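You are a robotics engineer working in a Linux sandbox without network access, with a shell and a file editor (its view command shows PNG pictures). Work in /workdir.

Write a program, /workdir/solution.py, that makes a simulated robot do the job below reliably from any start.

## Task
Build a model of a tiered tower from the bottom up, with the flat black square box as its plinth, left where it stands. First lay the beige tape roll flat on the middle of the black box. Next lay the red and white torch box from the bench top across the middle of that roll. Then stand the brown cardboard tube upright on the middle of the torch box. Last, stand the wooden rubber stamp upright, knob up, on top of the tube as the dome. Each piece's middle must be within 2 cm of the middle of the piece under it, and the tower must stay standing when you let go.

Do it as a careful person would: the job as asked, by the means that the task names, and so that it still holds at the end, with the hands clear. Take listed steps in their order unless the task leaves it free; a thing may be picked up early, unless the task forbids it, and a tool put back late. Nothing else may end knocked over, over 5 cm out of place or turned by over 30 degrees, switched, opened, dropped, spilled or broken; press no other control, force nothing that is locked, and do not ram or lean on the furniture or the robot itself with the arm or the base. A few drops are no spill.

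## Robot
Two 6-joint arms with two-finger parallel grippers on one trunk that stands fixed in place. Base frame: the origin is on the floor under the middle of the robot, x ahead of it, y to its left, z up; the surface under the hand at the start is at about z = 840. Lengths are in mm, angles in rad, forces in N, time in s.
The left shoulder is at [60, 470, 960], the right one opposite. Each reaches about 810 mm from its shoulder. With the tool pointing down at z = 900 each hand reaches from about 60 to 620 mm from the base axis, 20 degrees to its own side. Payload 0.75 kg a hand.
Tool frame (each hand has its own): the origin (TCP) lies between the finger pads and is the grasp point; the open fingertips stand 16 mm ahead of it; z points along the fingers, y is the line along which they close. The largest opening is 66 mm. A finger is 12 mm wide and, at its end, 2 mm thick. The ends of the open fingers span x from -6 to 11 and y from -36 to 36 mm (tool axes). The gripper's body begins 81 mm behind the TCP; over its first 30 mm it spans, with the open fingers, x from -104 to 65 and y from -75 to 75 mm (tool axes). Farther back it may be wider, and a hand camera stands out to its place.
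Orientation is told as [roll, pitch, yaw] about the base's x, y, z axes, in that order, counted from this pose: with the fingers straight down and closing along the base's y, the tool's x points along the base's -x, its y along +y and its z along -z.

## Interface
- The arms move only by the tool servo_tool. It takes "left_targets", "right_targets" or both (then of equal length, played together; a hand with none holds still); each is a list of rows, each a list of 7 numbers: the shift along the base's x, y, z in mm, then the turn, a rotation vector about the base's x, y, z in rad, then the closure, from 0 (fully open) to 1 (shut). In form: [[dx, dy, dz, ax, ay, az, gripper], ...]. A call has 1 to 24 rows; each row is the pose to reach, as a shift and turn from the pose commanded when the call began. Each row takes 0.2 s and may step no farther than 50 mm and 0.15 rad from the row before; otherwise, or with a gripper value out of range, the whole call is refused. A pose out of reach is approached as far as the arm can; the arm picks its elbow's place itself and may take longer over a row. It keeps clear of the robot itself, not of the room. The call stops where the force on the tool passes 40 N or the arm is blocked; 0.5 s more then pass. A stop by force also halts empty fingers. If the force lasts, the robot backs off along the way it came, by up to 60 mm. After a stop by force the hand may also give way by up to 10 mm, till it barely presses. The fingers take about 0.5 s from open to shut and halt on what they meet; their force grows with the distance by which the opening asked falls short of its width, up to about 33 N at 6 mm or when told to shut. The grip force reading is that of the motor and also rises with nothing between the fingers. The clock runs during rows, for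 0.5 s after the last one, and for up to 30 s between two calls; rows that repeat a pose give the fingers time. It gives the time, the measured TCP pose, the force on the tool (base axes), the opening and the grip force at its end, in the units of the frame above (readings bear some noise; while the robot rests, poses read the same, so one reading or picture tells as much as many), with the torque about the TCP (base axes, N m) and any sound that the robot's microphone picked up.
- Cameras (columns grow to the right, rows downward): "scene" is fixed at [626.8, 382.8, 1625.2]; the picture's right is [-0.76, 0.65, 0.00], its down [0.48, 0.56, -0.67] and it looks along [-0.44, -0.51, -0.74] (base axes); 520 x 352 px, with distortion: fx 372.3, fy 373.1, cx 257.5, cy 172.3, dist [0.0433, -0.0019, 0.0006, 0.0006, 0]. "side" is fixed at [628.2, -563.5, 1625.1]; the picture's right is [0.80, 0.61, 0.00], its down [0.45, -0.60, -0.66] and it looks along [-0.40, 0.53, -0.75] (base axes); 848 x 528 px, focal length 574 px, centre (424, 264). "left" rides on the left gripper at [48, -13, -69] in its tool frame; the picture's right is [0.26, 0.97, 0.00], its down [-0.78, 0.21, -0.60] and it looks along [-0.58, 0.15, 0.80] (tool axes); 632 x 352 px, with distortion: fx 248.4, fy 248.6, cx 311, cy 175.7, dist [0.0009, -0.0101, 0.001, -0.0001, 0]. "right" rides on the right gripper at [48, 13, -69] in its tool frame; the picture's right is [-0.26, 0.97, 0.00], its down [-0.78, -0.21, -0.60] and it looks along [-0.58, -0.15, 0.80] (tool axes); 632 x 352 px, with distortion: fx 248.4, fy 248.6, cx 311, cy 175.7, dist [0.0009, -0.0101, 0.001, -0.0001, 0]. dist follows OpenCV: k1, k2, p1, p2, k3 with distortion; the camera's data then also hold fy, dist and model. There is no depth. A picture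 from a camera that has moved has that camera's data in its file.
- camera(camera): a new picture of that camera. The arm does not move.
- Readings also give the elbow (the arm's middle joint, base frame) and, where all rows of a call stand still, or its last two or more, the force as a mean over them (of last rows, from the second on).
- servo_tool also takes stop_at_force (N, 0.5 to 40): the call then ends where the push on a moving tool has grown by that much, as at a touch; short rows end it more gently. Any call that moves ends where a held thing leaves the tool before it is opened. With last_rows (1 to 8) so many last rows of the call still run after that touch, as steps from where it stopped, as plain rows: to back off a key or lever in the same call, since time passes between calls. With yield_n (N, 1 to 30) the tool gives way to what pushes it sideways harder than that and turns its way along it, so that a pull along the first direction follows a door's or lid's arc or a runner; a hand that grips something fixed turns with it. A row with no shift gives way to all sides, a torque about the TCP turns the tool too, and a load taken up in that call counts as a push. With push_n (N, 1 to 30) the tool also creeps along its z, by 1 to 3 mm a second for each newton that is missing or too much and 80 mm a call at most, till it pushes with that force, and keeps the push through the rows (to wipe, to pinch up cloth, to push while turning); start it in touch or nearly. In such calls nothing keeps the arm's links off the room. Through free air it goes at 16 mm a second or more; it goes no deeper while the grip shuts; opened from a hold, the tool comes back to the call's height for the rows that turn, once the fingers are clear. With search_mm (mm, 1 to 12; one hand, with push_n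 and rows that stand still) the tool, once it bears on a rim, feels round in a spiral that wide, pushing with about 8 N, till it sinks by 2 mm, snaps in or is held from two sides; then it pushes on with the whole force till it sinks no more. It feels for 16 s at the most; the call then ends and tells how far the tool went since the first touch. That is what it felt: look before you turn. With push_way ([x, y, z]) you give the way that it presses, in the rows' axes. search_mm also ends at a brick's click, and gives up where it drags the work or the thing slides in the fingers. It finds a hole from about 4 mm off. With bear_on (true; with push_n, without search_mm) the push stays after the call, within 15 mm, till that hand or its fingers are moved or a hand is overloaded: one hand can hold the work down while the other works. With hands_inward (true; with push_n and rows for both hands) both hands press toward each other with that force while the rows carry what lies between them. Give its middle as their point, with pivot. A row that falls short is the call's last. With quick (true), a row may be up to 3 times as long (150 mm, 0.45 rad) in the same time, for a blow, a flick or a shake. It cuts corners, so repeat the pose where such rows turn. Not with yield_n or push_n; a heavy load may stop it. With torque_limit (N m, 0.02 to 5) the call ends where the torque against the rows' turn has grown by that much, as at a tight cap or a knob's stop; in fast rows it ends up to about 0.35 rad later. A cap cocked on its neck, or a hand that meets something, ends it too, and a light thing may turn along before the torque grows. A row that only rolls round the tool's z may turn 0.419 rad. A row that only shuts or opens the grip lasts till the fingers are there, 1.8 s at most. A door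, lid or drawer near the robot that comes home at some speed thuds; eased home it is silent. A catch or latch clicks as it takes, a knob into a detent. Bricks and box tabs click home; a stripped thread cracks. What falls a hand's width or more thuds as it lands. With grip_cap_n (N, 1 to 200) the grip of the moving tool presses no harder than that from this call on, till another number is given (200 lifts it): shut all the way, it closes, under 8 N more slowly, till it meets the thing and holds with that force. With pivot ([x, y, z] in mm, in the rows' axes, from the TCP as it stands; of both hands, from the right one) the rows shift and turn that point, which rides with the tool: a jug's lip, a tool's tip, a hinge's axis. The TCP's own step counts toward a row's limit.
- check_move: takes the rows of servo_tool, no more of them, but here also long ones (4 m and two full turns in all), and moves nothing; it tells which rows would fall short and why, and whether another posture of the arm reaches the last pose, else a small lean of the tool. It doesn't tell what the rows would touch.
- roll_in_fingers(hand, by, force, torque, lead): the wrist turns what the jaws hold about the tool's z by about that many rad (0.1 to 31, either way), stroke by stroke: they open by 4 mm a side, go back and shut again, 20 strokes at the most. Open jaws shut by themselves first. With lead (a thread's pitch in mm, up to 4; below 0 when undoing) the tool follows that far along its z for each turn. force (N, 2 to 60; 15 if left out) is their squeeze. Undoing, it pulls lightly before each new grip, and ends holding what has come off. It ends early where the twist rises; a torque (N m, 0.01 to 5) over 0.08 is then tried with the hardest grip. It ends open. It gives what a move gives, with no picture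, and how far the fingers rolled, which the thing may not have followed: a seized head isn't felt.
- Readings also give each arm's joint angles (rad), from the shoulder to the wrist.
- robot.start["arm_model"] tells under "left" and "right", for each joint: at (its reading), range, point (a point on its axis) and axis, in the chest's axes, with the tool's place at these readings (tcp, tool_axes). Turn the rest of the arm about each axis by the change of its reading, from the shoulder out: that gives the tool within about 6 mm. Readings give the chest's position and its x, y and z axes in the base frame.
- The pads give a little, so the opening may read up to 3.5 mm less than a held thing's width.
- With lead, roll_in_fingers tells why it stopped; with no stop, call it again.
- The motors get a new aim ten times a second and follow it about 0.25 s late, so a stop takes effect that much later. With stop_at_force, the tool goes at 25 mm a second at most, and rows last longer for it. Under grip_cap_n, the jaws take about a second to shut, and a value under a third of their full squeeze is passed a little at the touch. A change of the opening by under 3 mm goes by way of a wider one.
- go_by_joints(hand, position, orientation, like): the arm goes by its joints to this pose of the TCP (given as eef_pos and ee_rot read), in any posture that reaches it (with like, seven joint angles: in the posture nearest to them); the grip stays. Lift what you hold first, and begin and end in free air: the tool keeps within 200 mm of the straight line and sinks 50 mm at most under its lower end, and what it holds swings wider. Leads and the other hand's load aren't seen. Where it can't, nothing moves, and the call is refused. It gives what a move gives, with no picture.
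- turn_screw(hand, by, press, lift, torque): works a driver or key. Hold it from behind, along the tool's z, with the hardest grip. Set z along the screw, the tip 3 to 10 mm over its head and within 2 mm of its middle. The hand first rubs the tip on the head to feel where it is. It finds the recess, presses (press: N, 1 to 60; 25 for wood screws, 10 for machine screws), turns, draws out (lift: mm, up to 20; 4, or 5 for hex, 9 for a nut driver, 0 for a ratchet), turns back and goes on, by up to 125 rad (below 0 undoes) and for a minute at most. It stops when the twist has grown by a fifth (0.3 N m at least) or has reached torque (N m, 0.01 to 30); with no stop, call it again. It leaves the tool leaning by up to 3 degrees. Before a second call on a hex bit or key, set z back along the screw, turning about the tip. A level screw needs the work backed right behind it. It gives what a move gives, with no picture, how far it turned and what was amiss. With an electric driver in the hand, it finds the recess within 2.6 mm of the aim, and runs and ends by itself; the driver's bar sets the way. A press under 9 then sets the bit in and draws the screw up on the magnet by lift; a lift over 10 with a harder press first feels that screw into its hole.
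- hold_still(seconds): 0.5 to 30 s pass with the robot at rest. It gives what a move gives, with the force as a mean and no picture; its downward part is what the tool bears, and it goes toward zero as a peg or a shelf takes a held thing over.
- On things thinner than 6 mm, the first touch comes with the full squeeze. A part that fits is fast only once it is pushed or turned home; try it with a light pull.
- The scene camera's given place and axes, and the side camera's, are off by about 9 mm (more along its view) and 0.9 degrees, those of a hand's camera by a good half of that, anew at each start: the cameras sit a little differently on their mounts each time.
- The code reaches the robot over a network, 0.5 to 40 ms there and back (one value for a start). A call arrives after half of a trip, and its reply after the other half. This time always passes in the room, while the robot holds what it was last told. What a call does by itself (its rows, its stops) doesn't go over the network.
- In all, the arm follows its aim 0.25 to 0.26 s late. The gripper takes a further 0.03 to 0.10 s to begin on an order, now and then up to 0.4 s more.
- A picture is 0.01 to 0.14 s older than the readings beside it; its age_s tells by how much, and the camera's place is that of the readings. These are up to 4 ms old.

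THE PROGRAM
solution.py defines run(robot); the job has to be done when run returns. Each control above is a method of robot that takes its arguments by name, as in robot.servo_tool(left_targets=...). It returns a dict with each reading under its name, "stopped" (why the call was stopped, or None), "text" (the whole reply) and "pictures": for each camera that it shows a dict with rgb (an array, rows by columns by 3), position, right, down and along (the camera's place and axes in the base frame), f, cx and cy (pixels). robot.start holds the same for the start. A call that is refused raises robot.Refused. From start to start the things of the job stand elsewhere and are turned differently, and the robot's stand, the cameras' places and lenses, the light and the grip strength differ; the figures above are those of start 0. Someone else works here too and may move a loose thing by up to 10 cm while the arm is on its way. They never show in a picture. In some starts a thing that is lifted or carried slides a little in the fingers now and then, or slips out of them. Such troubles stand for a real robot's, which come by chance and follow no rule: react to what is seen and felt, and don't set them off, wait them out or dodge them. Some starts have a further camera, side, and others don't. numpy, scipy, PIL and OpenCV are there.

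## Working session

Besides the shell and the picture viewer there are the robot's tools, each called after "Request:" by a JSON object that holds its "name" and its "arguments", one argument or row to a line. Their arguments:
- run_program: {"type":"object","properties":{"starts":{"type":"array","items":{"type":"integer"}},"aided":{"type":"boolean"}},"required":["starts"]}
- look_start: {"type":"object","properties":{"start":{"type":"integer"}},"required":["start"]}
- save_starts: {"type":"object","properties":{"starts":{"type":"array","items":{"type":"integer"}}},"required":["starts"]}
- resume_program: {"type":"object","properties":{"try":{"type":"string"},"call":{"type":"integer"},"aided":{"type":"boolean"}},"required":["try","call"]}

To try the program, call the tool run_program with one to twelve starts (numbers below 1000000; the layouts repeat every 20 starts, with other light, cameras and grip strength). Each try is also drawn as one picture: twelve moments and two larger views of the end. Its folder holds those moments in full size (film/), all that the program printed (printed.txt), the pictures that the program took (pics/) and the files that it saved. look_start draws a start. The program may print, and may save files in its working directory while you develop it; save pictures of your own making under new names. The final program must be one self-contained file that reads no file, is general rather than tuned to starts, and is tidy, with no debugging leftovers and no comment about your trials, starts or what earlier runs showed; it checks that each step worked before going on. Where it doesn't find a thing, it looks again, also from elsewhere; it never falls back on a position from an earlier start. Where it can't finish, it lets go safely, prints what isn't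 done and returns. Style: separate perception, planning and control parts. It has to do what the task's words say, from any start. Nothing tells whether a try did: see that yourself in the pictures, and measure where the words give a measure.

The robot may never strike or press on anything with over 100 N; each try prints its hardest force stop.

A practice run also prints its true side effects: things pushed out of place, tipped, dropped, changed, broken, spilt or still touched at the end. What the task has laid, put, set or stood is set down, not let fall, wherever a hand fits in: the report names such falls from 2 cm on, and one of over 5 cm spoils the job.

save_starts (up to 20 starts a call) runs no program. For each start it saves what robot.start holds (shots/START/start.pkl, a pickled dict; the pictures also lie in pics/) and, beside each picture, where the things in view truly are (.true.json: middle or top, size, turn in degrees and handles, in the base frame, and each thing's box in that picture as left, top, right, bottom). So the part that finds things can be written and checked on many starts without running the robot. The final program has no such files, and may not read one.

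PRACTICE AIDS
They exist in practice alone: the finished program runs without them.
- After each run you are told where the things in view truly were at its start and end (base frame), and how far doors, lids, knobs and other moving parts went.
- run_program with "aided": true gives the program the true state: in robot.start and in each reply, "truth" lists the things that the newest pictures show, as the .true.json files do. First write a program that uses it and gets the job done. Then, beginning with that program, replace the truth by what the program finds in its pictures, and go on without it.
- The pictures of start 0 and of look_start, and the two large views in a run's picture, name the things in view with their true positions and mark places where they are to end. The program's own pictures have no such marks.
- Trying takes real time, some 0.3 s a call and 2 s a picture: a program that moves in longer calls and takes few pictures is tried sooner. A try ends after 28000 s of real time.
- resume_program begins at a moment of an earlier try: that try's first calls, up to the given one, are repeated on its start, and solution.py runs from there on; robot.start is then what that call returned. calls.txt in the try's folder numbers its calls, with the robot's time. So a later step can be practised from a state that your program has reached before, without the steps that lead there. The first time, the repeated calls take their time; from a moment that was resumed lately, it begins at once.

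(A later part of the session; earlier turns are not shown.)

```bash
cd /workdir && cat build.sh && wc -l src/* && cat src/10_geometry.py src/20_models.py
```

```text
#!/bin/sh
cd /workdir
cat src/[1-6]0_*.py > solution.py
[ "$1" = dev ] && cat src/dev_wrap.py >> solution.py
python -m py_compile solution.py && wc -l solution.py
  253 src/10_geometry.py
  217 src/20_models.py
  677 src/30_perception.py
  361 src/40_planning.py
  101 src/50_control.py
  314 src/60_job.py
  109 src/dev_wrap.py
 2032 total
"""Builds a tiered tower on the black box: tape roll, torch box, cardboard tube, rubber stamp.

Perception fits the known shapes of the pieces to the edges in the pictures. The same fit
calibrates the arms and the cameras, whose readings are a few degrees off. Planning chooses a
hand, a grip and a route that are in reach and clear. Control moves the soft joints there.
Lengths are in mm, angles in rad, poses are 4 x 4 matrices.
"""
import contextlib
import functools
import itertools
from dataclasses import dataclass

import cv2
import numpy as np
from numpy.linalg import inv, norm
from scipy.ndimage import gaussian_filter1d
from scipy.spatial import ConvexHull
from scipy.spatial.transform import Rotation

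HANDS = ("left", "right")
BENCH_Z = 840.0
UP = np.array([0.0, 0.0, 1.0])


class Trouble(Exception):
    """A step did not go as it should; the job takes stock and tries again."""


class Impasse(Exception):
    """There is no way to go on with the job."""


# ======================================================================================
# Geometry
# ======================================================================================

def turn(vector):
    return cv2.Rodrigues(np.asarray(vector, float))[0]


def turn_of(matrix):
    return cv2.Rodrigues(np.ascontiguousarray(matrix))[0].ravel()


def frame(rotation=np.eye(3), position=(0, 0, 0)):
    pose = np.eye(4)
    pose[:3, :3], pose[:3, 3] = rotation, position
    return pose


def frame_of_axes(axes, position):
    """The pose whose x, y and z axes come nearest to the three given ones."""
    u, _, v = np.linalg.svd(np.transpose(axes))
    return frame(u @ v, position)


def apply(pose, points):
    return np.asarray(points) @ pose[:3, :3].T + pose[:3, 3]


def unit(vectors):
    return vectors / (norm(vectors, axis=-1, keepdims=True) + 1e-12)


def shifted(pose, shift):
    return frame(pose[:3, :3], pose[:3, 3] + shift)


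def nudged(pose, step):
    """The pose shifted by step[:3] and turned about its own origin by step[3:]."""
    return frame(turn(step[3:]) @ pose[:3, :3], pose[:3, 3] + step[:3])


def step_between(start, end):
    return np.r_[end[:3, 3] - start[:3, 3], turn_of(end[:3, :3] @ start[:3, :3].T)]


def lean_of(pose):
    return np.arccos(np.clip(pose[2, 2], -1, 1))


def levelled(pose, position):
    """The upright pose at that position that is turned most nearly like the given one."""
    axis = unit(np.cross(pose[:3, 2], UP))
    return frame(turn(axis * lean_of(pose)) @ pose[:3, :3], position)


def facing(heading, tilt):
    """A tool that closes level and leans from straight down by tilt, toward heading."""
    return turn(heading * UP) @ turn([0, -tilt, 0]) @ np.diag([-1.0, 1.0, -1.0])


def corners(xs, ys, zs):
    return np.stack(np.meshgrid(xs, ys, zs, indexing="ij"), -1).reshape(-1, 3).astype(float)


def circle(radius, z, count):
    angles = np.arange(count) * 2 * np.pi / count
    return np.c_[radius * np.cos(angles), radius * np.sin(angles), np.full(count, z)]


def stacked(parts):
    """Joins (points, tangents) pairs."""
    if not parts:
        return np.zeros((0, 3)), np.zeros((0, 3))
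    return np.vstack([p for p, _ in parts]), np.vstack([t for _, t in parts])


def along_line(start, end, spacing):
    """Evenly spaced points within a straight edge, with its direction."""
    start, end = np.asarray(start, float), np.asarray(end, float)
    count = max(2, int(norm(end - start) / spacing))
    shares = (np.arange(count)[:, None] + 0.5) / count
    return start + shares * (end - start), np.tile(unit(end - start), (count, 1))


def skin(distance, low, high, spacing):
    """Points on the surface of a solid that lies between two corners."""
    grid = corners(*[np.arange(a - spacing / 2, b + spacing, spacing) for a, b in zip(low, high)])
    points = grid[abs(distance(grid)) < 0.75 * spacing]
    depth = distance(points)
    outward = unit(np.transpose([distance(points + 0.1 * axis) - depth for axis in np.eye(3)]))
    points = points - depth[:, None] * outward
    return points[np.unique(np.rint(points / (0.7 * spacing)), axis=0, return_index=True)[1]]


class Convex:
    """A convex solid. Every solid tells how far points are from it and which ones it hides."""

    def __init__(self, vertices):
        self.vertices = np.asarray(vertices, float)
        planes = np.unique(ConvexHull(self.vertices).equations.round(6), axis=0)
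        self.normals, self.offsets = planes[:, :3], planes[:, 3]

    def distance(self, points):
        return (points @ self.normals.T + self.offsets).max(1)

    def skin(self):
        return skin(self.distance, self.vertices.min(0), self.vertices.max(0), 22)

    def hides(self, eye, points, margin):
        outside = self.normals @ eye + self.offsets - margin
        rate = (points - eye) @ self.normals.T
        rate[abs(rate) < 1e-9] = 1e-9
        crossing = -outside / rate
        enters = np.where(rate < 0, crossing, 0).max(1, initial=0)
        leaves = np.where(rate > 0, crossing, 1).min(1, initial=1)
        return enters < leaves


class Block(Convex):
    """A box around the z axis. Its outline is the edges of the faces turned to the eye."""

    def __init__(self, length, width, bottom, top):
        self.half = np.array([length, width, top - bottom]) / 2
        self.middle = UP * (top + bottom) / 2
        super().__init__(corners(*[(-1, 1)] * 3) * self.half + self.middle)

    def distance(self, points):
        beyond = abs(points - self.middle) - self.half
        return norm(np.maximum(beyond, 0), axis=1) + np.minimum(beyond.max(1), 0)

    def outline(self, eye, spacing):
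        edges = []
        for axis, signs in itertools.product(range(3), corners([0], (-1, 1), (-1, 1))):
            side = np.roll(signs, axis)
            if ((eye - self.middle) * side > self.half).any():
                centre = self.middle + side * self.half
                half = np.eye(3)[axis] * (self.half[axis] - 1.5)
                edges.append(along_line(centre - half, centre + half, spacing))
        return stacked(edges)


class Ring:
    """A hollow cylinder that stands on z = 0."""

    def __init__(self, outer, inner, height):
        self.outer, self.inner, self.height = outer, inner, height

    def distance(self, points):
        radius = norm(points[:, :2], axis=1)
        beyond = np.c_[np.maximum(radius - self.outer, self.inner - radius),
                       abs(points[:, 2] - self.height / 2) - self.height / 2]
        return norm(np.maximum(beyond, 0), axis=1) + np.minimum(beyond.max(1), 0)

    def hides(self, eye, points, margin):
        rays = points - eye

        def within(radius):
            a, b = (rays[:, :2] ** 2).sum(1) + 1e-12, rays[:, :2] @ eye[:2]
            root = np.sqrt(np.maximum(b * b - a * (eye[:2] @ eye[:2] - radius ** 2), 0))
            return (-b - root) / a, (-b + root) / a

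        rise = np.where(abs(rays[:, 2]) < 1e-9, 1e-9, rays[:, 2])
        ends = (np.array([[-margin], [self.height + margin]]) - eye[2]) / rise
        wall, bore = within(self.outer + margin), within(self.inner - margin)
        enters = np.maximum(np.maximum(ends.min(0), wall[0]), 0)
        leaves = np.minimum(np.minimum(ends.max(0), wall[1]), 1)
        return (enters < leaves) & ((enters < bore[0]) | (leaves > bore[1]))

    def outline(self, eye, spacing):
        edges = []
        for radius, z in itertools.product((self.outer, self.inner), (0, self.height)):
            rim = circle(radius, z, max(12, int(2 * np.pi * radius / spacing)))
            edges.append((rim, unit(np.cross(UP, rim))))
        reach = norm(eye[:2])
        for side in (-1, 1) if reach > self.outer else ():
            angle = np.arctan2(eye[1], eye[0]) + side * np.arccos(self.outer / reach)
            foot = self.outer * np.array([np.cos(angle), np.sin(angle), 0])
            edges.append(along_line(foot, foot + UP * self.height, spacing))
        return stacked(edges)


class Lathe:
    """A solid turned about the z axis, given by (height, radius) pairs."""

    def __init__(self, profile):
        self.profile = np.array(profile, float).T
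        arc = np.r_[0, np.cumsum(norm(np.diff(self.profile), axis=0))]
        self.z, self.r = (np.interp(np.linspace(0, arc[-1], 80), arc, c) for c in self.profile)
        self.normal_r = np.maximum(gaussian_filter1d(np.gradient(self.z), 2), 1e-3)
        self.normal_z = -gaussian_filter1d(np.gradient(self.r), 2)

    def distance(self, points):
        z = np.clip(points[..., 2], self.z[0], self.z[-1])
        sideways = norm(points[..., :2], axis=-1) - np.interp(z, *self.profile)
        beyond = abs(points[..., 2] - z)
        return np.where(beyond > 0, np.hypot(np.maximum(sideways, 0), beyond), sideways)

    def hides(self, eye, points, margin):
        rays = points - eye
        lengths = norm(rays, axis=1)[:, None]
        nearest = rays @ (UP * self.z.mean() - eye)[:, None] / lengths
        shares = np.clip((nearest + np.linspace(-35, 35, 24)) / lengths, 0, 1)
        return (self.distance(eye + shares[..., None] * rays[:, None]) < margin).any(1)

    def outline(self, eye, spacing):
        cosine = ((self.r - (eye[2] - self.z) * self.normal_z / self.normal_r)
                  / (norm(eye[:2]) + 1e-6))
        grazed = abs(cosine) < 1
        edges = []
        for side in (-1, 1) if grazed.sum() > 2 else ():
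            angle = np.arctan2(eye[1], eye[0]) + side * np.arccos(cosine[grazed])
            outward = np.c_[np.cos(angle), np.sin(angle)]
            points = np.c_[outward * self.r[grazed, None], self.z[grazed]]
            normals = np.c_[outward * self.normal_r[grazed, None], self.normal_z[grazed]]
            arc = np.r_[0, np.cumsum(norm(np.diff(points, axis=0), axis=1))]
            keep = np.unique(np.searchsorted(arc, np.arange(0, arc[-1], spacing)))
            edges.append((points[keep], unit(np.cross(normals, eye - points))[keep]))
        return stacked(edges)


# ======================================================================================
# Models of the pieces and of the robot
# ======================================================================================

@dataclass
class Hold:
    """Where the fingers take a piece, in its frame."""
    contacts: dict         # points for the middle of the pads, each with its cost
    width: float           # of the piece there
    opening: float         # of the fingers as they come and go
    tilt: float            # of the tool, as it suits the piece best
    headings: int          # of the tool, so many in a full turn
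    force: float           # N of squeeze that hold it without crushing it
    slide: float           # that it may slide in the fingers and still be safe to carry


@dataclass(eq=False)
class Piece:
    """A piece of the tower. Its frame is at the middle of its foot, with z up."""
    name: str
    solids: list
    height: float
    body: np.ndarray       # points inside it
    colours: list          # ranges of (hue, paleness, lightness), see Picture.likeness
    symmetry: int          # it looks the same so many times in a turn about z; 0 if round
    hold: Hold = None
    toppled: tuple = ()    # its poses on a surface at z = 0 when it has fallen over
    reversible: bool = True     # it may be used upside down

    def distance(self, pose, points):
        local = apply(inv(pose), points)
        return np.min([solid.distance(local) for solid in self.solids], axis=0)

    def middle(self, pose):
        return apply(pose, UP * self.height / 2)

    def top(self, pose):
        return apply(pose, UP * self.height)

    def upside_down(self, pose):
        return pose @ frame(turn([0, np.pi, 0]), UP * self.height)

    def skin(self):
        return skin(lambda points: self.distance(np.eye(4), points),
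                    (-112, -112, 0), (112, 112, self.height), 7)

    def hull(self):
        return Convex(self.skin)


def lying(axis, angle, foot_height, length):
    rotation = turn(np.array(axis) * angle)
    return frame(rotation, UP * foot_height - rotation[:, 2] * [1, 1, 0] * length / 2)


PLINTH = Piece(
    "black box", [Block(199, 219, 0, 49.5)], height=50, symmetry=2,
    body=corners(np.linspace(-88, 88, 5), np.linspace(-98, 98, 5), [46]),
    colours=[((0.18, 0.6), (0.5, 1.05), (-4, -0.3))])
ROLL = Piece(
    "tape roll", [Ring(52.5, 38, 47.5)], height=48, symmetry=0,
    body=np.vstack([circle(45, 45, 16), circle(45, 20, 8)]),
    colours=[((0.18, 0.55), (0.58, 1.0), (-0.45, 1.2))],
    hold=Hold({(0, side, z): cost for side in (-45, 45) for z, cost in ((27, 0), (32, 1), (38, 5))},
              width=15, opening=46, tilt=0.4, headings=24, force=24, slide=11),
    toppled=(lying((0, 1, 0), np.pi / 2, 52.5, 48),))
TORCH = Piece(
    "torch box", [Block(140, 50, 0, 50)], height=50, symmetry=2,
    body=corners(np.linspace(-60, 60, 5), (-17, 0, 17), (18, 44)),
    colours=[((-3, -0.25), (0.05, 0.85), (-2.2, 0.3)), ((0.15, 0.6), (0.85, 1.2), (0.6, 1.6))],
    hold=Hold({(0, 0, 25): 0, (0, 0, 33): 3, (-30, 0, 28): 8, (30, 0, 28): 8},
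              width=50, opening=66, tilt=0.45, headings=2, force=18, slide=16),
    toppled=(lying((0, 1, 0), np.pi / 2, 70, 50),))
TUBE = Piece(
    "cardboard tube", [Ring(16.5, 13.1, 104)], height=104, symmetry=0,
    body=np.vstack([circle(10, z, 4) for z in np.linspace(10, 96, 6)]),
    colours=[((-0.15, 0.24), (0.4, 0.75), (-1.1, 0.5))],
    hold=Hold({(0, 0, 62): 0, (0, 0, 78): 4},
              width=33, opening=58, tilt=0.7, headings=24, force=12, slide=22),
    toppled=(lying((0, 1, 0), np.pi / 2, 16.5, 104),))
STAMP = Piece(
    "rubber stamp",
    [Block(61, 30.5, 2.3, 15.1),
     Lathe([(15.5, 8.2), (28, 7.1), (37, 7.1), (45, 9.7), (53, 14.5), (61, 15.8), (70, 14.6),
            (77.5, 7.3), (78, 0)])], height=78, symmetry=2,
    body=np.vstack([corners((-24, -8, 8, 24), (-9, 9), [12]), circle(9, 56, 5), circle(9, 68, 5),
                    corners([0], [0], (26, 38, 48))]),
    colours=[((-0.02, 0.32), (0.42, 0.75), (-0.5, 0.9))],
    hold=Hold({(0, 0, 60): 0},
              width=32, opening=56, tilt=0.8, headings=24, force=16, slide=10),
    toppled=(lying((1, 0, 0), np.pi / 2, 15.8, 78), lying((0, 1, 0), 1.89, 34, 78)),
    reversible=False)
TOWER = (PLINTH, ROLL, TORCH, TUBE, STAMP)

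FULL_OPENING = 66.0
PAD = np.array([3.0, 0.0, 3.0])      # the middle of the pads in the tool frame
# One finger in the tool's axes, with y counted outward from its inner face.
FINGER_EDGES = (((9.5, 0, 14.7), (0, -0.3, 14.1)),
                ((-1, 0, 11.3), (-13, 3.3, -22)),
                ((10, 2.8, 12.3), (15.9, 14.8, -16.5)))
FINGER_PARTS = (np.vstack([corners((-0.5, 10), (0, 2.3), [15]),
                           corners((-15, 18.5), (2, 19), [-27])]),
                np.vstack([corners((-14, 18), (2, 19), [-22]),
                           corners((-22, 31), (2, 40), (-38, -81))]))
FINGERS = {side: [Convex(part * [1, side, 1]) for part in FINGER_PARTS] for side in (-1, 1)}
HAND_BODY = (Convex(corners((-30, 40), (-75, 75), (-111, -81))),
             Convex(corners((-104, -30), (-32, 32), (-135, -81))),
             Convex(corners((-38, 38), (-36, 36), (-225, -111))))
CAMERA_HOUSING = Convex(corners((42, 66), (-30, 30), (-111, -66)))
LINK = Convex(corners((-35, 35), (-35, 35), (-20, 320)))


def hand_parts(opening):
    """The hand's convex parts, each with its pose in the tool frame."""
    fingers = [(part, frame(position=(0, side * opening / 2, 0)))
               for side in (-1, 1) for part in FINGERS[side]]
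    return fingers + [(part, np.eye(4)) for part in HAND_BODY]


class Kinematics:
    """Poses from joint angles and back, for an arm whose last three axes meet in a point."""
    JOINTS = [0, 1, 3, 4, 5, 6]
    WRIST_BEND = 4

    def __init__(self, model, chest):
        pick = self.JOINTS
        self.axes = unit(np.array(model["axis"])[pick]) @ chest[:3, :3].T
        self.points = apply(chest, np.array(model["point"])[pick])
        self.limits = np.array(model["range"])[pick]
        self.tool = chest @ frame_of_axes(model["tool_axes"], model["tcp"])
        self.zero = np.array(model["at"])[pick]
        straight = self.zero * [1, 1, 1, 0, 0, 0]
        self.tool, self.axes, self.points = self.chain(straight)
        self.zero = straight
        self.shoulder, self.elbow, self.wrist = self.points[[1, 2, 4]]
        self.wrist_in_tool = apply(inv(self.tool), self.wrist)
        self.upper_arm = norm(self.elbow - self.shoulder)
        self.forearm = norm(self.wrist - self.elbow)

    def chain(self, joints):
        """The tool's pose, and every joint's axis and a point on it."""
        motion, axes, points = np.eye(4), [], []
        for axis, point, angle in zip(self.axes, self.points, joints - self.zero):
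            axes.append(motion[:3, :3] @ axis)
            points.append(apply(motion, point))
            rotation = turn(axis * angle)
            motion = motion @ frame(rotation, point - rotation @ point)
        return motion @ self.tool, np.array(axes), np.array(points)

    def pose(self, joints):
        return self.chain(joints)[0]

    def heading(self, point):
        return np.arctan2(point[1] - self.shoulder[1], point[0] - self.shoulder[0])

    def slack(self, pose):
        """How much farther the wrist could stretch at this pose."""
        stretch = norm(apply(pose, self.wrist_in_tool) - self.shoulder)
        return self.upper_arm + self.forearm - stretch

    def joints(self, pose):
        """The posture with the elbow up and the wrist bent forward, or None."""
        def angle_about(axis, start, end):
            start, end = start - axis * (axis @ start), end - axis * (axis @ end)
            return np.arctan2(np.linalg.det([axis, start, end]), start @ end)

        if self.slack(pose) < 1:
            return None
        a, b = self.upper_arm, self.forearm
        goal = apply(pose, self.wrist_in_tool) - self.shoulder
        upper, lower = self.elbow - self.shoulder, self.wrist - self.elbow
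        swing = angle_about(self.axes[0], upper + lower, goal)
        bent = angle_about(self.axes[2], upper, lower)
        bend = np.arccos(np.clip((goal @ goal - a * a - b * b) / (2 * a * b), -1, 1))
        elbow = np.sign(bent) * bend - bent
        swung, folded = turn(self.axes[0] * swing), turn(self.axes[2] * elbow)
        lift = angle_about(self.axes[1], upper + folded @ lower, swung.T @ goal)
        rest = (swung @ turn(self.axes[1] * lift) @ folded).T @ pose[:3, :3] @ self.tool[:3, :3].T
        roll_axis, bend_axis, spin_axis = self.axes[3:]
        pointing = rest @ spin_axis
        wrist = np.arccos(np.clip(pointing @ spin_axis, -1, 1))
        roll = angle_about(roll_axis, turn(bend_axis * wrist) @ spin_axis, pointing)
        rest = (turn(roll_axis * roll) @ turn(bend_axis * wrist)).T @ rest
        spin = angle_about(spin_axis, bend_axis, rest @ bend_axis)
        joints = self.zero + [swing, lift, elbow, roll, wrist, spin]
        if (joints < self.limits[:, 0] + 0.08).any() or (joints > self.limits[:, 1] - 0.08).any():
            return None
        return joints

    def links(self, joints):
        """The poses of the upper arm and of the forearm, with z along them."""
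        _, axes, points = self.chain(joints)
        poses = []
        for start, end in (points[[1, 2]], points[[2, 4]]):
            along = unit(end - start)
            poses.append(frame_of_axes([np.cross(axes[1], along), axes[1], along], start))
        return poses


@dataclass
class Reading:
    """What the motors of one arm tell."""
    joints: np.ndarray
    opening: float

    @classmethod
    def of(cls, reply, hand, arm):
        """The tool's pose is told more finely than the joints, so these are worked out from it."""
        rotation = Rotation.from_euler("xyz", reply[hand + "_ee_rot"]).as_matrix() @ facing(0, 0)
        told = np.array(reply[hand + "_joint angles"])[arm.JOINTS]
        joints = arm.joints(frame(rotation, reply[hand + "_eef_pos"]))
        agree = joints is not None and abs(joints - told).max() < 0.05
        return cls(joints if agree else told, reply[hand + "_opening"])
```

```bash
cd /workdir && cat src/30_perception.py
```

```text
# ======================================================================================
# Perception
# ======================================================================================

class Picture:
    """One picture with its lens, its edges and its colours."""
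    DIRECTIONS = 12
    SPREADS = (5, 2.5, 1)      # px that an edge is smeared over, from coarse to fine
    FAINT = 2.5                # Lab units a pixel at which an edge counts half

    def __init__(self, camera, data):
        self.camera = camera
        self.focal = np.array([data["f"], data.get("fy", data["f"])])
        self.centre = np.array([data["cx"], data["cy"]])
        self.distortion = data.get("dist", np.zeros(5))
        self.pose = frame_of_axes([data["right"], data["down"], data["along"]], data["position"])
        self.rgb = np.asarray(data["rgb"], np.float32)
        self.size = np.array(self.rgb.shape[1::-1])
        self.lab = cv2.GaussianBlur(cv2.cvtColor(self.rgb / 255, cv2.COLOR_RGB2Lab), (0, 0), 0.7)
        self.bench_colour = None
        self._maps, self._likeness = None, {}

    def project(self, pose, points):
        """Pixels and depths of points, for the camera at that pose."""
        local = (points - pose[:3, 3]) @ pose[:3, :3]
        depth = local[..., 2]
        x, y = (np.clip(local[..., i] / np.maximum(depth, 5), -1.8, 1.8) for i in (0, 1))
        k1, k2, p1, p2, k3 = self.distortion
        r = x * x + y * y
        radial = 1 + r * (k1 + r * (k2 + r * k3))
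        bent = np.stack([x * radial + 2 * p1 * x * y + p2 * (r + 2 * x * x),
                         y * radial + 2 * p2 * x * y + p1 * (r + 2 * y * y)], -1)
        return bent * self.focal + self.centre, depth

    def shows(self, pixels, depth):
        return (depth > 20) & (pixels > 3).all(-1) & (pixels < self.size - 4).all(-1)

    def index(self, pixels):
        """Rows and columns of the nearest pixels."""
        whole = np.clip(np.rint(pixels).astype(int), 0, self.size - 1)
        return whole[..., 1], whole[..., 0]

    def edge_evidence(self, level, pixels, normals):
        """From 0 to 1: whether there is an edge with that normal near each pixel."""
        if self._maps is None:
            self._maps = self._edge_maps()
        angle = np.arctan2(normals[..., 1], normals[..., 0])
        direction = np.rint(angle * self.DIRECTIONS / np.pi).astype(int) % self.DIRECTIONS
        return self._maps[level][(direction, *self.index(pixels))] / 255

    def _edge_maps(self):
        dx, dy = cv2.Sobel(self.lab, -1, 1, 0) / 8, cv2.Sobel(self.lab, -1, 0, 1) / 8
        xx, xy, yy = (cv2.transform(p, np.ones((1, 3))) for p in (dx * dx, dx * dy, dy * dy))
        maps = [[] for _ in self.SPREADS]
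        for angle in np.arange(self.DIRECTIONS) * np.pi / self.DIRECTIONS:
            c, s = float(np.cos(angle)), float(np.sin(angle))
            across = np.maximum(c * c * xx + 2 * c * s * xy + s * s * yy, 0)
            along = np.maximum(xx + yy - across, 0)
            sharp = (255 * self._worth(np.sqrt(across), np.sqrt(along))).astype(np.uint8)
            for level, spread in zip(maps, self.SPREADS):
                disc = cv2.getStructuringElement(cv2.MORPH_ELLIPSE, (int(spread) * 2 + 1,) * 2)
                wide = cv2.dilate(sharp, disc) if spread > 1 else sharp
                level.append(cv2.GaussianBlur(wide, (0, 0), 0.6 * spread))
        return np.array(maps)

    def _worth(self, across, along):
        power = np.maximum(across - 1.2 * along, 0) ** 2
        return power / (power + self.FAINT ** 2)

    def nearest_edges(self, pixels, normals, spread):
        """How far along each normal the likeliest edge lies, and the trust in it (0 to 1)."""
        reach = np.ceil(3 * spread.max()) + 1
        offsets = np.arange(-reach, reach + 0.1, 0.5)

        def profile(aside):
            start = pixels + aside * normals[:, ::-1] * [-1, 1]
            at = (start[:, None] + offsets[:, None] * normals[:, None]).astype(np.float32)
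            return cv2.remap(self.lab, at[..., 0], at[..., 1], cv2.INTER_LINEAR,
                             borderMode=cv2.BORDER_REPLICATE)

        left, middle, right = profile(-1), profile(0), profile(1)
        colours = (left + 2 * middle + right) / 4
        slope = cv2.GaussianBlur(norm(colours[:, 2:] - colours[:, :-2], axis=2), (3, 1), 0.8)
        before, here, after = slope[:, :-2], slope[:, 1:-1], slope[:, 2:]
        peak = (here > before) & (here >= after)
        curve = np.minimum(before - 2 * here + after, -1e-6)
        places = offsets[2:-2] + 0.25 * peak * (before - after) / curve
        worth = peak * self._worth(here, 0.7 * norm(right - left, axis=2)[:, 2:-2] / 2)
        worth *= np.exp(-0.5 * (places / spread[:, None]) ** 2)
        best = np.arange(len(pixels)), worth.argmax(1)
        return places[best], worth[best] / (worth[best] + 0.15)

    def wood_colour(self):
        """The typical colour of the orange bench top, or None if too little of it shows."""
        red, green, blue = cv2.blur(self.rgb, (5, 5)).reshape(-1, 3).T
        wood = (red > 50) & (blue < 0.3 * red) & (green > 0.35 * red) & (green < 0.8 * red)
        return np.median(self.rgb.reshape(-1, 3)[wood], axis=0) if wood.mean() > 0.03 else None

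    def likeness(self, piece):
        """From 0 to 1: how well each pixel's colour, told from the bench's, suits the piece."""
        if piece not in self._likeness:
            red, green, blue = cv2.split(cv2.GaussianBlur(self.rgb, (0, 0), 0.8) + 2)
            bench_red, bench_green, _ = self.bench_colour + 2
            features = (np.log(green / red * bench_red / bench_green),
                        blue / np.sqrt(red * green), np.log(green / bench_green))
            self._likeness[piece] = np.max([np.prod([
                np.clip(np.minimum(value - low, high - value) / soft + 0.7, 0, 1)
                for value, (low, high), soft in zip(features, ranges, (0.12, 0.12, 0.4))], axis=0)
                for ranges in piece.colours], axis=0)
        return self._likeness[piece]


class Belief:
    """A Gaussian belief about the arms' errors, the cameras' places and the pieces' poses."""
    JOINT_ERROR = np.radians([1.0, 1.0, 1.0, 3.0, 2.5, 1.2])
    JOINT_SAG = np.radians([0.0, 0.1, 0.1, 0.5, 0.8, 0.0])      # for 100 mm of lever
    JOINT_WOBBLE = np.radians([0.12, 0.15, 0.15, 0.3, 0.3, 0.3])
    WOBBLE_TRAVEL = 0.5         # rad of motion over which the wobble becomes a new one

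    def __init__(self, arms, readings, pictures):
        self.arms, self.readings = arms, readings
        self.values, self.slots, self.priors = {}, {}, {}
        self.covariance = np.zeros((0, 0))
        self.known = set()      # pieces whose pose is believed
        self.loose = set()      # of these, the ones that may be a good way off it
        self.holder = {}        # the hand that holds a piece; its pose is then in that tool frame
        for hand in HANDS:
            self._add(("offset", hand), np.zeros(6), self.JOINT_ERROR)
            self._add(("sag", hand), np.zeros(6), self.JOINT_SAG)
            self._add(("wobble", hand), np.zeros(6), self.JOINT_WOBBLE)
            self._add(("base", hand), np.zeros(3), [3.0] * 3)
            self._add(("tip", hand), np.zeros(3), [2.0, 2.0, 3.5])
        for name, picture in pictures.items():
            if name in HANDS:
                mount = inv(arms[name].pose(readings[name].joints)) @ picture.pose
                self._add(("camera", name), mount, [4.5] * 3 + [0.008] * 3)
            else:
                self._add(("camera", name), picture.pose, [11.0] * 3 + [0.014] * 3)
        for piece in TOWER:
            self._add(piece, np.eye(4), np.zeros(6))

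    def _add(self, key, value, spread):
        start = len(self.covariance)
        self.values[key], self.slots[key] = value, slice(start, start + len(spread))
        self.covariance = np.pad(self.covariance, (0, len(spread)))
        self.priors[key] = np.diag(np.square(spread))
        self.covariance[self.slots[key], self.slots[key]] = self.priors[key]

    def copy(self):
        twin = object.__new__(Belief)
        twin.__dict__ = {name: value.copy() for name, value in self.__dict__.items()}
        return twin

    def stepped(self, step):
        """The values after a step through the space of all unknowns."""
        values = dict(self.values)
        for key, slot in self.slots.items():
            if step[slot].any():
                old = values[key]
                values[key] = nudged(old, step[slot]) if old.ndim == 2 else old + step[slot]
        return values

    # ---- poses that follow from the belief

    def joint_error(self, hand, joints, values=None):
        values = values or self.values
        tool, axes, points = self.arms[hand].chain(joints)
        arm = apply(tool, [0, 0, -100]) - points
        lever = (axes[:, 1] * arm[:, 0] - axes[:, 0] * arm[:, 1]) / 100
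        return values["offset", hand] + values["wobble", hand] + values["sag", hand] * lever

    def tool(self, hand, values=None, joints=None):
        """Where the fingers truly are, now or at other joint readings."""
        values = values or self.values
        joints = self.readings[hand].joints if joints is None else joints
        flange = self.arms[hand].pose(joints + self.joint_error(hand, joints, values))
        return shifted(flange, values["base", hand]) @ frame(position=values["tip", hand])

    def joints_for(self, hand, pose):
        """The joint readings at which the fingers truly have that pose, or None."""
        flange = shifted(pose @ frame(position=-self.values["tip", hand]),
                         -self.values["base", hand])
        joints = self.arms[hand].joints(flange)
        return None if joints is None else joints - self.joint_error(hand, joints)

    def camera(self, name, values=None):
        values = values or self.values
        own = values["camera", name]
        return self.tool(name, values) @ own if name in HANDS else own

    def pose(self, body, values=None):
        """The pose of a piece or of a hand."""
        values = values or self.values
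        if body in HANDS:
            return self.tool(body, values)
        if body in self.holder:
            return self.tool(self.holder[body], values) @ values[body]
        return values[body]

    def middle(self, piece):
        return piece.middle(self.pose(piece))

    def pieces(self):
        return [piece for piece in TOWER if piece in self.known]

    def load(self, hand):
        return next((piece for piece, holder in self.holder.items() if holder == hand), None)

    def stands_on(self, piece, support, within):
        """Whether the piece stands free and upright on the support, that near to its middle."""
        if not {piece, support} <= self.known - set(self.holder):
            return False
        offset = self.middle(piece) - self.middle(support)
        return (norm(offset[:2]) <= within and lean_of(self.pose(piece)) < 0.12
                and abs(offset[2] - (piece.height + support.height) / 2) < 7)

    def _derivative(self, pose_of, keys):
        """How a pose shifts and turns with each unknown."""
        pose, size = pose_of(self.values), len(self.covariance)
        columns = np.zeros((6, size))
        for key in keys:
            for i in range(size)[self.slots[key]]:
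                moved = pose_of(self.stepped(1e-3 * (np.arange(size) == i)))
                columns[:, i] = step_between(pose, moved) / 1e-3
        return columns

    def _arm_keys(self, hand):
        return [(kind, hand) for kind in ("offset", "sag", "wobble", "base", "tip") if hand]

    def motion(self, body, camera):
        """How a body moves against a camera with each unknown: a twist about the origin."""
        hand = body if body in HANDS else self.holder.get(body)
        body_keys = self._arm_keys(hand) + ([] if body in HANDS else [body])
        camera_keys = self._arm_keys(camera if camera in HANDS else None) + [("camera", camera)]
        total = 0
        for sign, keys, pose_of in ((1, body_keys, lambda v: self.pose(body, v)),
                                    (-1, camera_keys, lambda v: self.camera(camera, v))):
            if hand == camera:
                keys = [key for key in keys if key not in self._arm_keys(hand)]
            twist = self._derivative(pose_of, keys)
            twist[:3] += np.cross(pose_of(self.values)[:3, 3], twist[3:].T).T
            total = total + sign * twist
        return total

    # ---- what happens between pictures

    def read(self, readings):
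        for hand in HANDS:
            travel = norm(readings[hand].joints - self.readings[hand].joints)
            kept, slot = np.exp(-travel / self.WOBBLE_TRAVEL), self.slots["wobble", hand]
            self.values["wobble", hand] = self.values["wobble", hand] * kept
            self.covariance[slot] *= kept
            self.covariance[:, slot] *= kept
            self.covariance[slot, slot] += np.diag(self.JOINT_WOBBLE ** 2 * (1 - kept ** 2))
        self.readings = readings

    def doubt(self, piece, spread, drop=0):
        """The piece may have moved by about that much (three shifts, three turns).

        A held piece first slides down by drop. It moves along the tool's axes and turns about
        the fingertips.
        """
        motion = np.diag(np.array(spread, float))
        if piece in self.holder:
            down = -self.tool(self.holder[piece])[2, :3]
            self.values[piece] = shifted(self.values[piece], drop * down)
            motion[:3] += np.cross(motion[3:].T, self.values[piece][:3, 3]).T
        self.covariance[self.slots[piece], self.slots[piece]] += motion @ motion.T
        self.loose.add(piece)

    def distrust(self, camera):
        """Opens again what has been learnt about a camera and the arm that it rides on."""
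        for key in self._arm_keys(camera if camera in HANDS else None) + [("camera", camera)]:
            self.covariance[self.slots[key], self.slots[key]] += self.priors[key]

    def put(self, piece, pose, spread):
        """Believes the piece to be free and near that pose, whatever was believed before."""
        self.forget(piece)
        self.known.add(piece)
        self.values[piece] = pose
        self.doubt(piece, spread)

    def forget(self, piece):
        self.known.discard(piece)
        self.loose.discard(piece)
        self.holder.pop(piece, None)
        self.covariance[self.slots[piece]] = 0
        self.covariance[:, self.slots[piece]] = 0

    def hand_over(self, piece, hand):
        """From now on the piece moves with that hand, or, with None, stays where it is."""
        def anew(values):
            pose = self.pose(piece, values)
            return inv(self.tool(hand, values)) @ pose if hand else pose

        change = np.eye(len(self.covariance))
        keys = self._arm_keys(hand or self.holder[piece]) + [piece]
        change[self.slots[piece]] = self._derivative(anew, keys)
        self.covariance = change @ self.covariance @ change.T
< truncated lines 300-394 >
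...ion = np.eye(len(self.root))
        self.guess = (self._search() if first_step is None
                      else np.linalg.lstsq(self.root, first_step, 1e-8)[0])
        for spread in (2.2, 1.5, 1.0, 0.8, 0.8):
            self._refine(spread)

    def _edges(self, guess, gap):
        view = View(self.belief, self.picture, self.belief.stepped(self.root @ guess))
        *rest, motion = view.edges(self.bodies, self.motions, gap)
        return *rest, motion @ self.root

    def _search(self):
        """Tries many draws from the belief and breeds the best, on ever sharper edges."""
        nothing = np.zeros(len(self.root))
        _, pixels, normals, _, motion = self._edges(nothing, 6)
        if len(pixels) < 8:
            return nothing
        keep = np.unique(np.linspace(0, len(pixels) - 1, 160).astype(int))
        pixels, normals, motion = pixels[keep], normals[keep], motion[keep].reshape(-1, len(nothing))
        _, sizes, modes = np.linalg.svd(motion / np.sqrt(len(pixels)), full_matrices=False)
        sizes, modes = sizes[:8], modes[:8]
        if sizes[0] < 1.5:
            return nothing
        motion = motion @ modes.T
        random = np.random.default_rng(0)
        draws = random.normal(size=(2000 if sizes[0] > 5 else 400, len(sizes)))
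        draws[0] = 0
        for level, scatter in ((0, 3), (0, 3), (1, 2), (1, 1.5), (1, 1.2), (2, 0.8), (2, 0.5)):
            moved = pixels + (draws @ motion.T).reshape(len(draws), -1, 2)
            found = self.picture.edge_evidence(level, moved, normals).sum(1)
            best = draws[np.argsort(0.15 * (draws ** 2).sum(1) - 3 * found / len(pixels) ** 0.5)[:25]]
            widths = 1 / np.sqrt(3 * (sizes / scatter) ** 2 + 8)
            draws = np.vstack([best, np.repeat(best, 20, 0)
                               + widths * random.normal(size=(500, len(sizes)))])
        return best[0] @ modes

    def _refine(self, spread):
        """One Gauss-Newton step toward the edges within about spread px."""
        numbers, pixels, normals, depth, motion = self._edges(self.guess, 4)
        if len(pixels) < 8:
            return
        millimetre = self.picture.focal[0] / depth
        offsets, trust = self.picture.nearest_edges(
            pixels, normals, np.hypot(spread, np.minimum(0.35 * millimetre, 1.5)))
        weights = trust / (1.5 ** 2 + (1.2 * millimetre) ** 2)
        slopes = np.einsum("pi,pij->pj", normals, motion)
        self.information = slopes.T @ (slopes * weights[:, None]) + np.eye(len(self.guess))
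        self.guess = self.guess + np.linalg.solve(
            self.information, slopes.T @ (weights * offsets) - self.guess)
        for number, body in enumerate(self.bodies):
            own = numbers == number
            self.count[body] = own.sum()
            self.support[body] = (trust[own] > 0.5).sum() / max(own.sum(), self.FEWEST_POINTS)

    def step(self):
        return self.root @ self.guess

    def surprise(self):
        return self.guess @ self.guess

    def result(self):
        belief = self.belief.copy()
        belief.values = belief.stepped(self.step())
        belief.covariance = self.root @ np.linalg.solve(self.information, self.root.T)
        belief.loose -= set(self.bodies)
        return belief


class Perception:
    """Keeps the belief true to the pictures, and finds pieces whose place is unknown."""
    # Shares of an outline that have to be found in a picture
    WEAK, FAIR, FIRM = 0.6, 0.72, 0.85
    PLAIN_SIGHT = 35        # edge points
    # How far a piece may be off: three shifts and three turns
    SPOTTED = (12, 12, 0.5, 0.004, 0.004, 0.15)
    TUMBLED = (12, 12, 4, 0.08, 0.08, 0.15)
    # What may have become of a free and of a held piece: the odds against, a drop, and a spread
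    SHOVED = ((0, 0, np.zeros(6)), (0.07, 0, (7, 7, 0.5, 0.01, 0.01, 0.12)),
              (0.14, 0, (30, 30, 0.5, 0.004, 0.004, 0.2)))
    SLID = ((0, 0, np.zeros(6)),
            *[(0.07, drop, (4, 1, 4, 0.03, 0.08, 0.03)) for drop in (0, 12, 24, 36, 48)],
            (0.14, 10, (10, 2, 10, 0.08, 0.25, 0.08)))
    BENCH_AREA = ((200, 800), (-640, 640))
    NEARBY = 140

    def __init__(self, arms, readings, pictures):
        self.belief = Belief(arms, readings, pictures)
        self.bench_colours = {}
        self.suspect = set()        # pieces whose believed pose wants a close look
        self.last_places = {}       # of pieces that were lost
        self.refuted = {piece: [] for piece in TOWER}      # where each was sought in vain

    def absorb(self, pictures, toppled=True):
        """Takes in pictures of one moment. Gives the pieces that a hand's camera has confirmed."""
        witnesses, missed = {piece: set() for piece in TOWER}, set()
        for picture in pictures:
            confirmed, unconfirmed = self._follow(picture)
            missed.update(unconfirmed)
            for piece in confirmed:
                witnesses[piece].add(picture.camera)
        for piece in TOWER:
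            if piece not in self.belief.known:
                witnesses[piece] = self._find(pictures, piece, toppled)
                self.suspect.add(piece)
            elif piece in missed and not witnesses[piece]:
                self.suspect.add(piece)
                if piece not in self.belief.holder:
                    witnesses[piece] = self._find(pictures, piece, toppled, self.belief.middle(piece))
        confirmed = {piece for piece in TOWER if witnesses[piece] & set(HANDS)}
        for support, piece in reversed(list(itertools.pairwise(TOWER))):
            if piece in confirmed and self.belief.stands_on(piece, support, within=20):
                confirmed.add(support)
        self.suspect -= confirmed
        return confirmed

    def lose(self, piece, refuted=False):
        """The piece has left the hand or, if refuted, is not where it was believed to be."""
        place = self.last_places[piece] = self.belief.middle(piece)
        self.refuted[piece] = self.refuted[piece] + [place] if refuted else []
        self.belief.forget(piece)

    # ---- following known pieces

    def _follow(self, picture):
        """Gives the pieces that the picture confirms, and those that it should but doesn't show."""
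        if self.bench_colours.get(picture.camera) is None:
            self.bench_colours[picture.camera] = picture.wood_colour()
        picture.bench_colour = self.bench_colours[picture.camera]
        if picture.camera in HANDS and not self.belief.load(picture.camera):
            self._match_together(self.belief, picture, [picture.camera])
        view = View(self.belief, picture)
        counts = {piece: view.count(piece) for piece in self.belief.pieces()}
        in_sight = [piece for piece in counts if counts[piece] >= Match.FEWEST_POINTS]
        steady = [piece for piece in in_sight if piece not in self.belief.loose]
        confirmed = self._match_together(self.belief, picture, steady)
        if not confirmed and len(steady) >= 2:
            wary = self.belief.copy()
            wary.distrust(picture.camera)
            confirmed = self._match_together(wary, picture, steady, fewest=2)
        confirmed += [piece for piece in in_sight
                      if piece not in confirmed and self._track(picture, piece)]
        return confirmed, [piece for piece in in_sight
                           if piece not in confirmed and counts[piece] >= self.PLAIN_SIGHT]

    def _match_together(self, belief, picture, bodies, fewest=1):
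        """Matches the bodies at once, leaving out those whose outline isn't clearly there."""
        while len(bodies) >= fewest:
            match = Match(belief, picture, bodies)
            worst = min(bodies, key=match.support.get)
            if match.support[worst] >= self.FIRM:
                self.belief = match.result()
                return bodies
            bodies = [body for body in bodies if body != worst]
        return []

    def _track(self, picture, piece):
        """Matches one piece, which may have stayed, or have moved a little or a good way."""
        best, best_score = None, 0.0
        for odds, drop, spread in self.SLID if piece in self.belief.holder else self.SHOVED:
            trial = self.belief.copy()
            trial.doubt(piece, spread, drop)
            match = Match(trial, picture, [piece])
            support, trial = match.support[piece], match.result()
            colour = View(trial, picture).colour_match(piece)[1]
            score = support + 0.3 * colour - odds
            enough = (support >= self.FAIR and match.count[piece] >= self.PLAIN_SIGHT if odds
                      else support >= self.WEAK)
            if enough and colour > 0.3 and score > best_score:
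                best, best_score = trial, score
            if best_score >= self.FIRM + 0.25:
                break
        if best is not None:
            self.belief = best
        return best is not None

    # ---- finding pieces

    def _find(self, pictures, piece, toppled, near=None):
        """Searches for the piece, maybe only near a place. Gives the cameras that show it."""
        best, best_score, best_witnesses = self.belief, 0.85, set()
        for picture in pictures:
            for pose in self._candidates(picture, piece, toppled, near):
                score, trial = self._fit(picture, piece, pose, toppled)
                witnesses = {picture.camera}
                for other in pictures if score else ():
                    if other is not picture and View(trial, other).count(piece) >= Match.FEWEST_POINTS:
                        match = Match(trial, other, [piece])
                        score += match.support[piece] - self.FAIR
                        if match.support[piece] >= self.FAIR:
                            trial = match.result()
                            witnesses.add(other.camera)
                if score > best_score:
                    best, best_score, best_witnesses = trial, score, witnesses
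        self.belief = best
        return best_witnesses

    def _fit(self, picture, piece, pose, toppled):
        """How well the picture shows the piece near that pose (0 if not), and the belief then."""
        trial, spread = self.belief.copy(), np.array(self.TUMBLED if toppled else self.SPOTTED)
        trial.put(piece, pose, spread)
        match = Match(trial, picture, [piece])
        if match.support[piece] < self.WEAK:
            return 0.0, trial
        trial.put(piece, pose, spread * [10, 10, 1, 1, 1, 4])
        match = Match(trial, picture, [piece], match.step())
        trial = match.result()
        share, colour = View(trial, picture).colour_match(piece)
        if (match.support[piece] < self.FAIR or match.count[piece] < 30 or colour < 0.45
                or share < 0.5 or not self._may_be(trial, piece, picture)):
            return 0.0, trial
        return match.support[piece] + 0.4 * colour - 0.01 * match.surprise(), trial

    def _may_be(self, belief, piece, picture):
        """It has room there, and no closer look than this has shown that place empty."""
        if picture.camera not in HANDS and any(norm(belief.middle(piece) - place) < 20
                                               for place in self.refuted[piece]):
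            return False
        inside = apply(belief.pose(piece), piece.body)
        return all(other.distance(belief.pose(other), inside).min() > -3
                   for other in belief.pieces() if other is not piece and other not in self.suspect)

    def _spots(self, piece, near):
        """A grid of points on the surfaces where the piece may rest."""
        spacing = 10 if piece is PLINTH else 5
        spots = corners(*[np.arange(*span, spacing) for span in self.BENCH_AREA], [BENCH_Z])
        if near is not None:
            spots = spots[norm(spots[:, :2] - near[:2], axis=1) < self.NEARBY]
        for lower in TOWER[:TOWER.index(piece)]:
            if lower in self.belief.known and lower not in self.belief.holder:
                pose = self.belief.pose(lower)
                level = np.c_[spots[:, :2], np.full(len(spots), lower.middle(pose)[2])]
                spots[lower.hull.distance(apply(inv(pose), level)) < 0, 2] = lower.top(pose)[2]
        return spots

    def _candidates(self, picture, piece, toppled, near):
        """The few poses where the picture has the piece's colours and roughly its outline."""
        def colour_at(pose, spots):
            pixels, depth = picture.project(view.camera, spots[:, None] + apply(pose, piece.body))
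            shown = picture.shows(pixels, depth)
            return ((picture.likeness(piece)[picture.index(pixels)] * shown).sum(1)
                    / np.maximum(shown.sum(1), 0.7 * len(piece.body)))

        if picture.bench_colour is None:
            return []
        belief = self.belief.copy()
        belief.forget(piece)
        view, spots = View(belief, picture), self._spots(piece, near)
        headings = np.arange(0, 2 * np.pi, np.pi / 12)
        rests = [(np.eye(4), headings[:len(headings) // piece.symmetry] if piece.symmetry else [0])]
        rests += [(rest, headings) for rest in piece.toppled if toppled]
        found = []
        for rest, turns in rests:
            tinted = spots[colour_at(rest, spots) > 0.12]
            tinted = tinted[view.visible(tinted + UP * min(piece.height / 2, 30), piece)]
            for heading in turns:
                pose = frame(turn(UP * heading)) @ rest
                colour = colour_at(pose, tinted)
                hopeful, colour = tinted[colour > 0.4], colour[colour > 0.4]
                tiles = np.floor(hopeful / 90) @ [1, 100, 10000]
                for tile in np.unique(tiles):
                    group = hopeful[tiles == tile]
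                    scores = (self._outline_scores(view, piece, pose, group)
                              + 0.3 * colour[tiles == tile])
                    found.append((scores.max(), shifted(pose, group[scores.argmax()])))
        chosen = []
        for _, pose in sorted(found, key=lambda entry: -entry[0]):
            if len(chosen) < 4 and all(norm(piece.middle(pose) - piece.middle(other)) > 18
                                       or abs(pose[:3, 2] @ other[:3, 2]) < 0.7 for other in chosen):
                chosen.append(pose)
        return chosen

    @staticmethod
    def _outline_scores(view, piece, pose, spots):
        middle = spots.mean(0)
        placed = shifted(pose, middle)
        points, tangents = view.outline(piece, 7, placed)
        eye, local = apply(inv(placed), view.eye), apply(inv(placed), points)
        seen = ~np.any([solid.hides(eye, local, -0.8) for solid in piece.solids], axis=0)
        pixels, normals, depth = view.normals(points[seen] + (spots - middle)[:, None], tangents[seen])
        shown = view.picture.shows(pixels, depth)
        evidence = sum(view.picture.edge_evidence(level, pixels, normals) for level in (0, 1)) / 2
        return (evidence * shown).sum(1) / np.maximum(shown.sum(1), 0.7 * seen.sum() + 1)
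```

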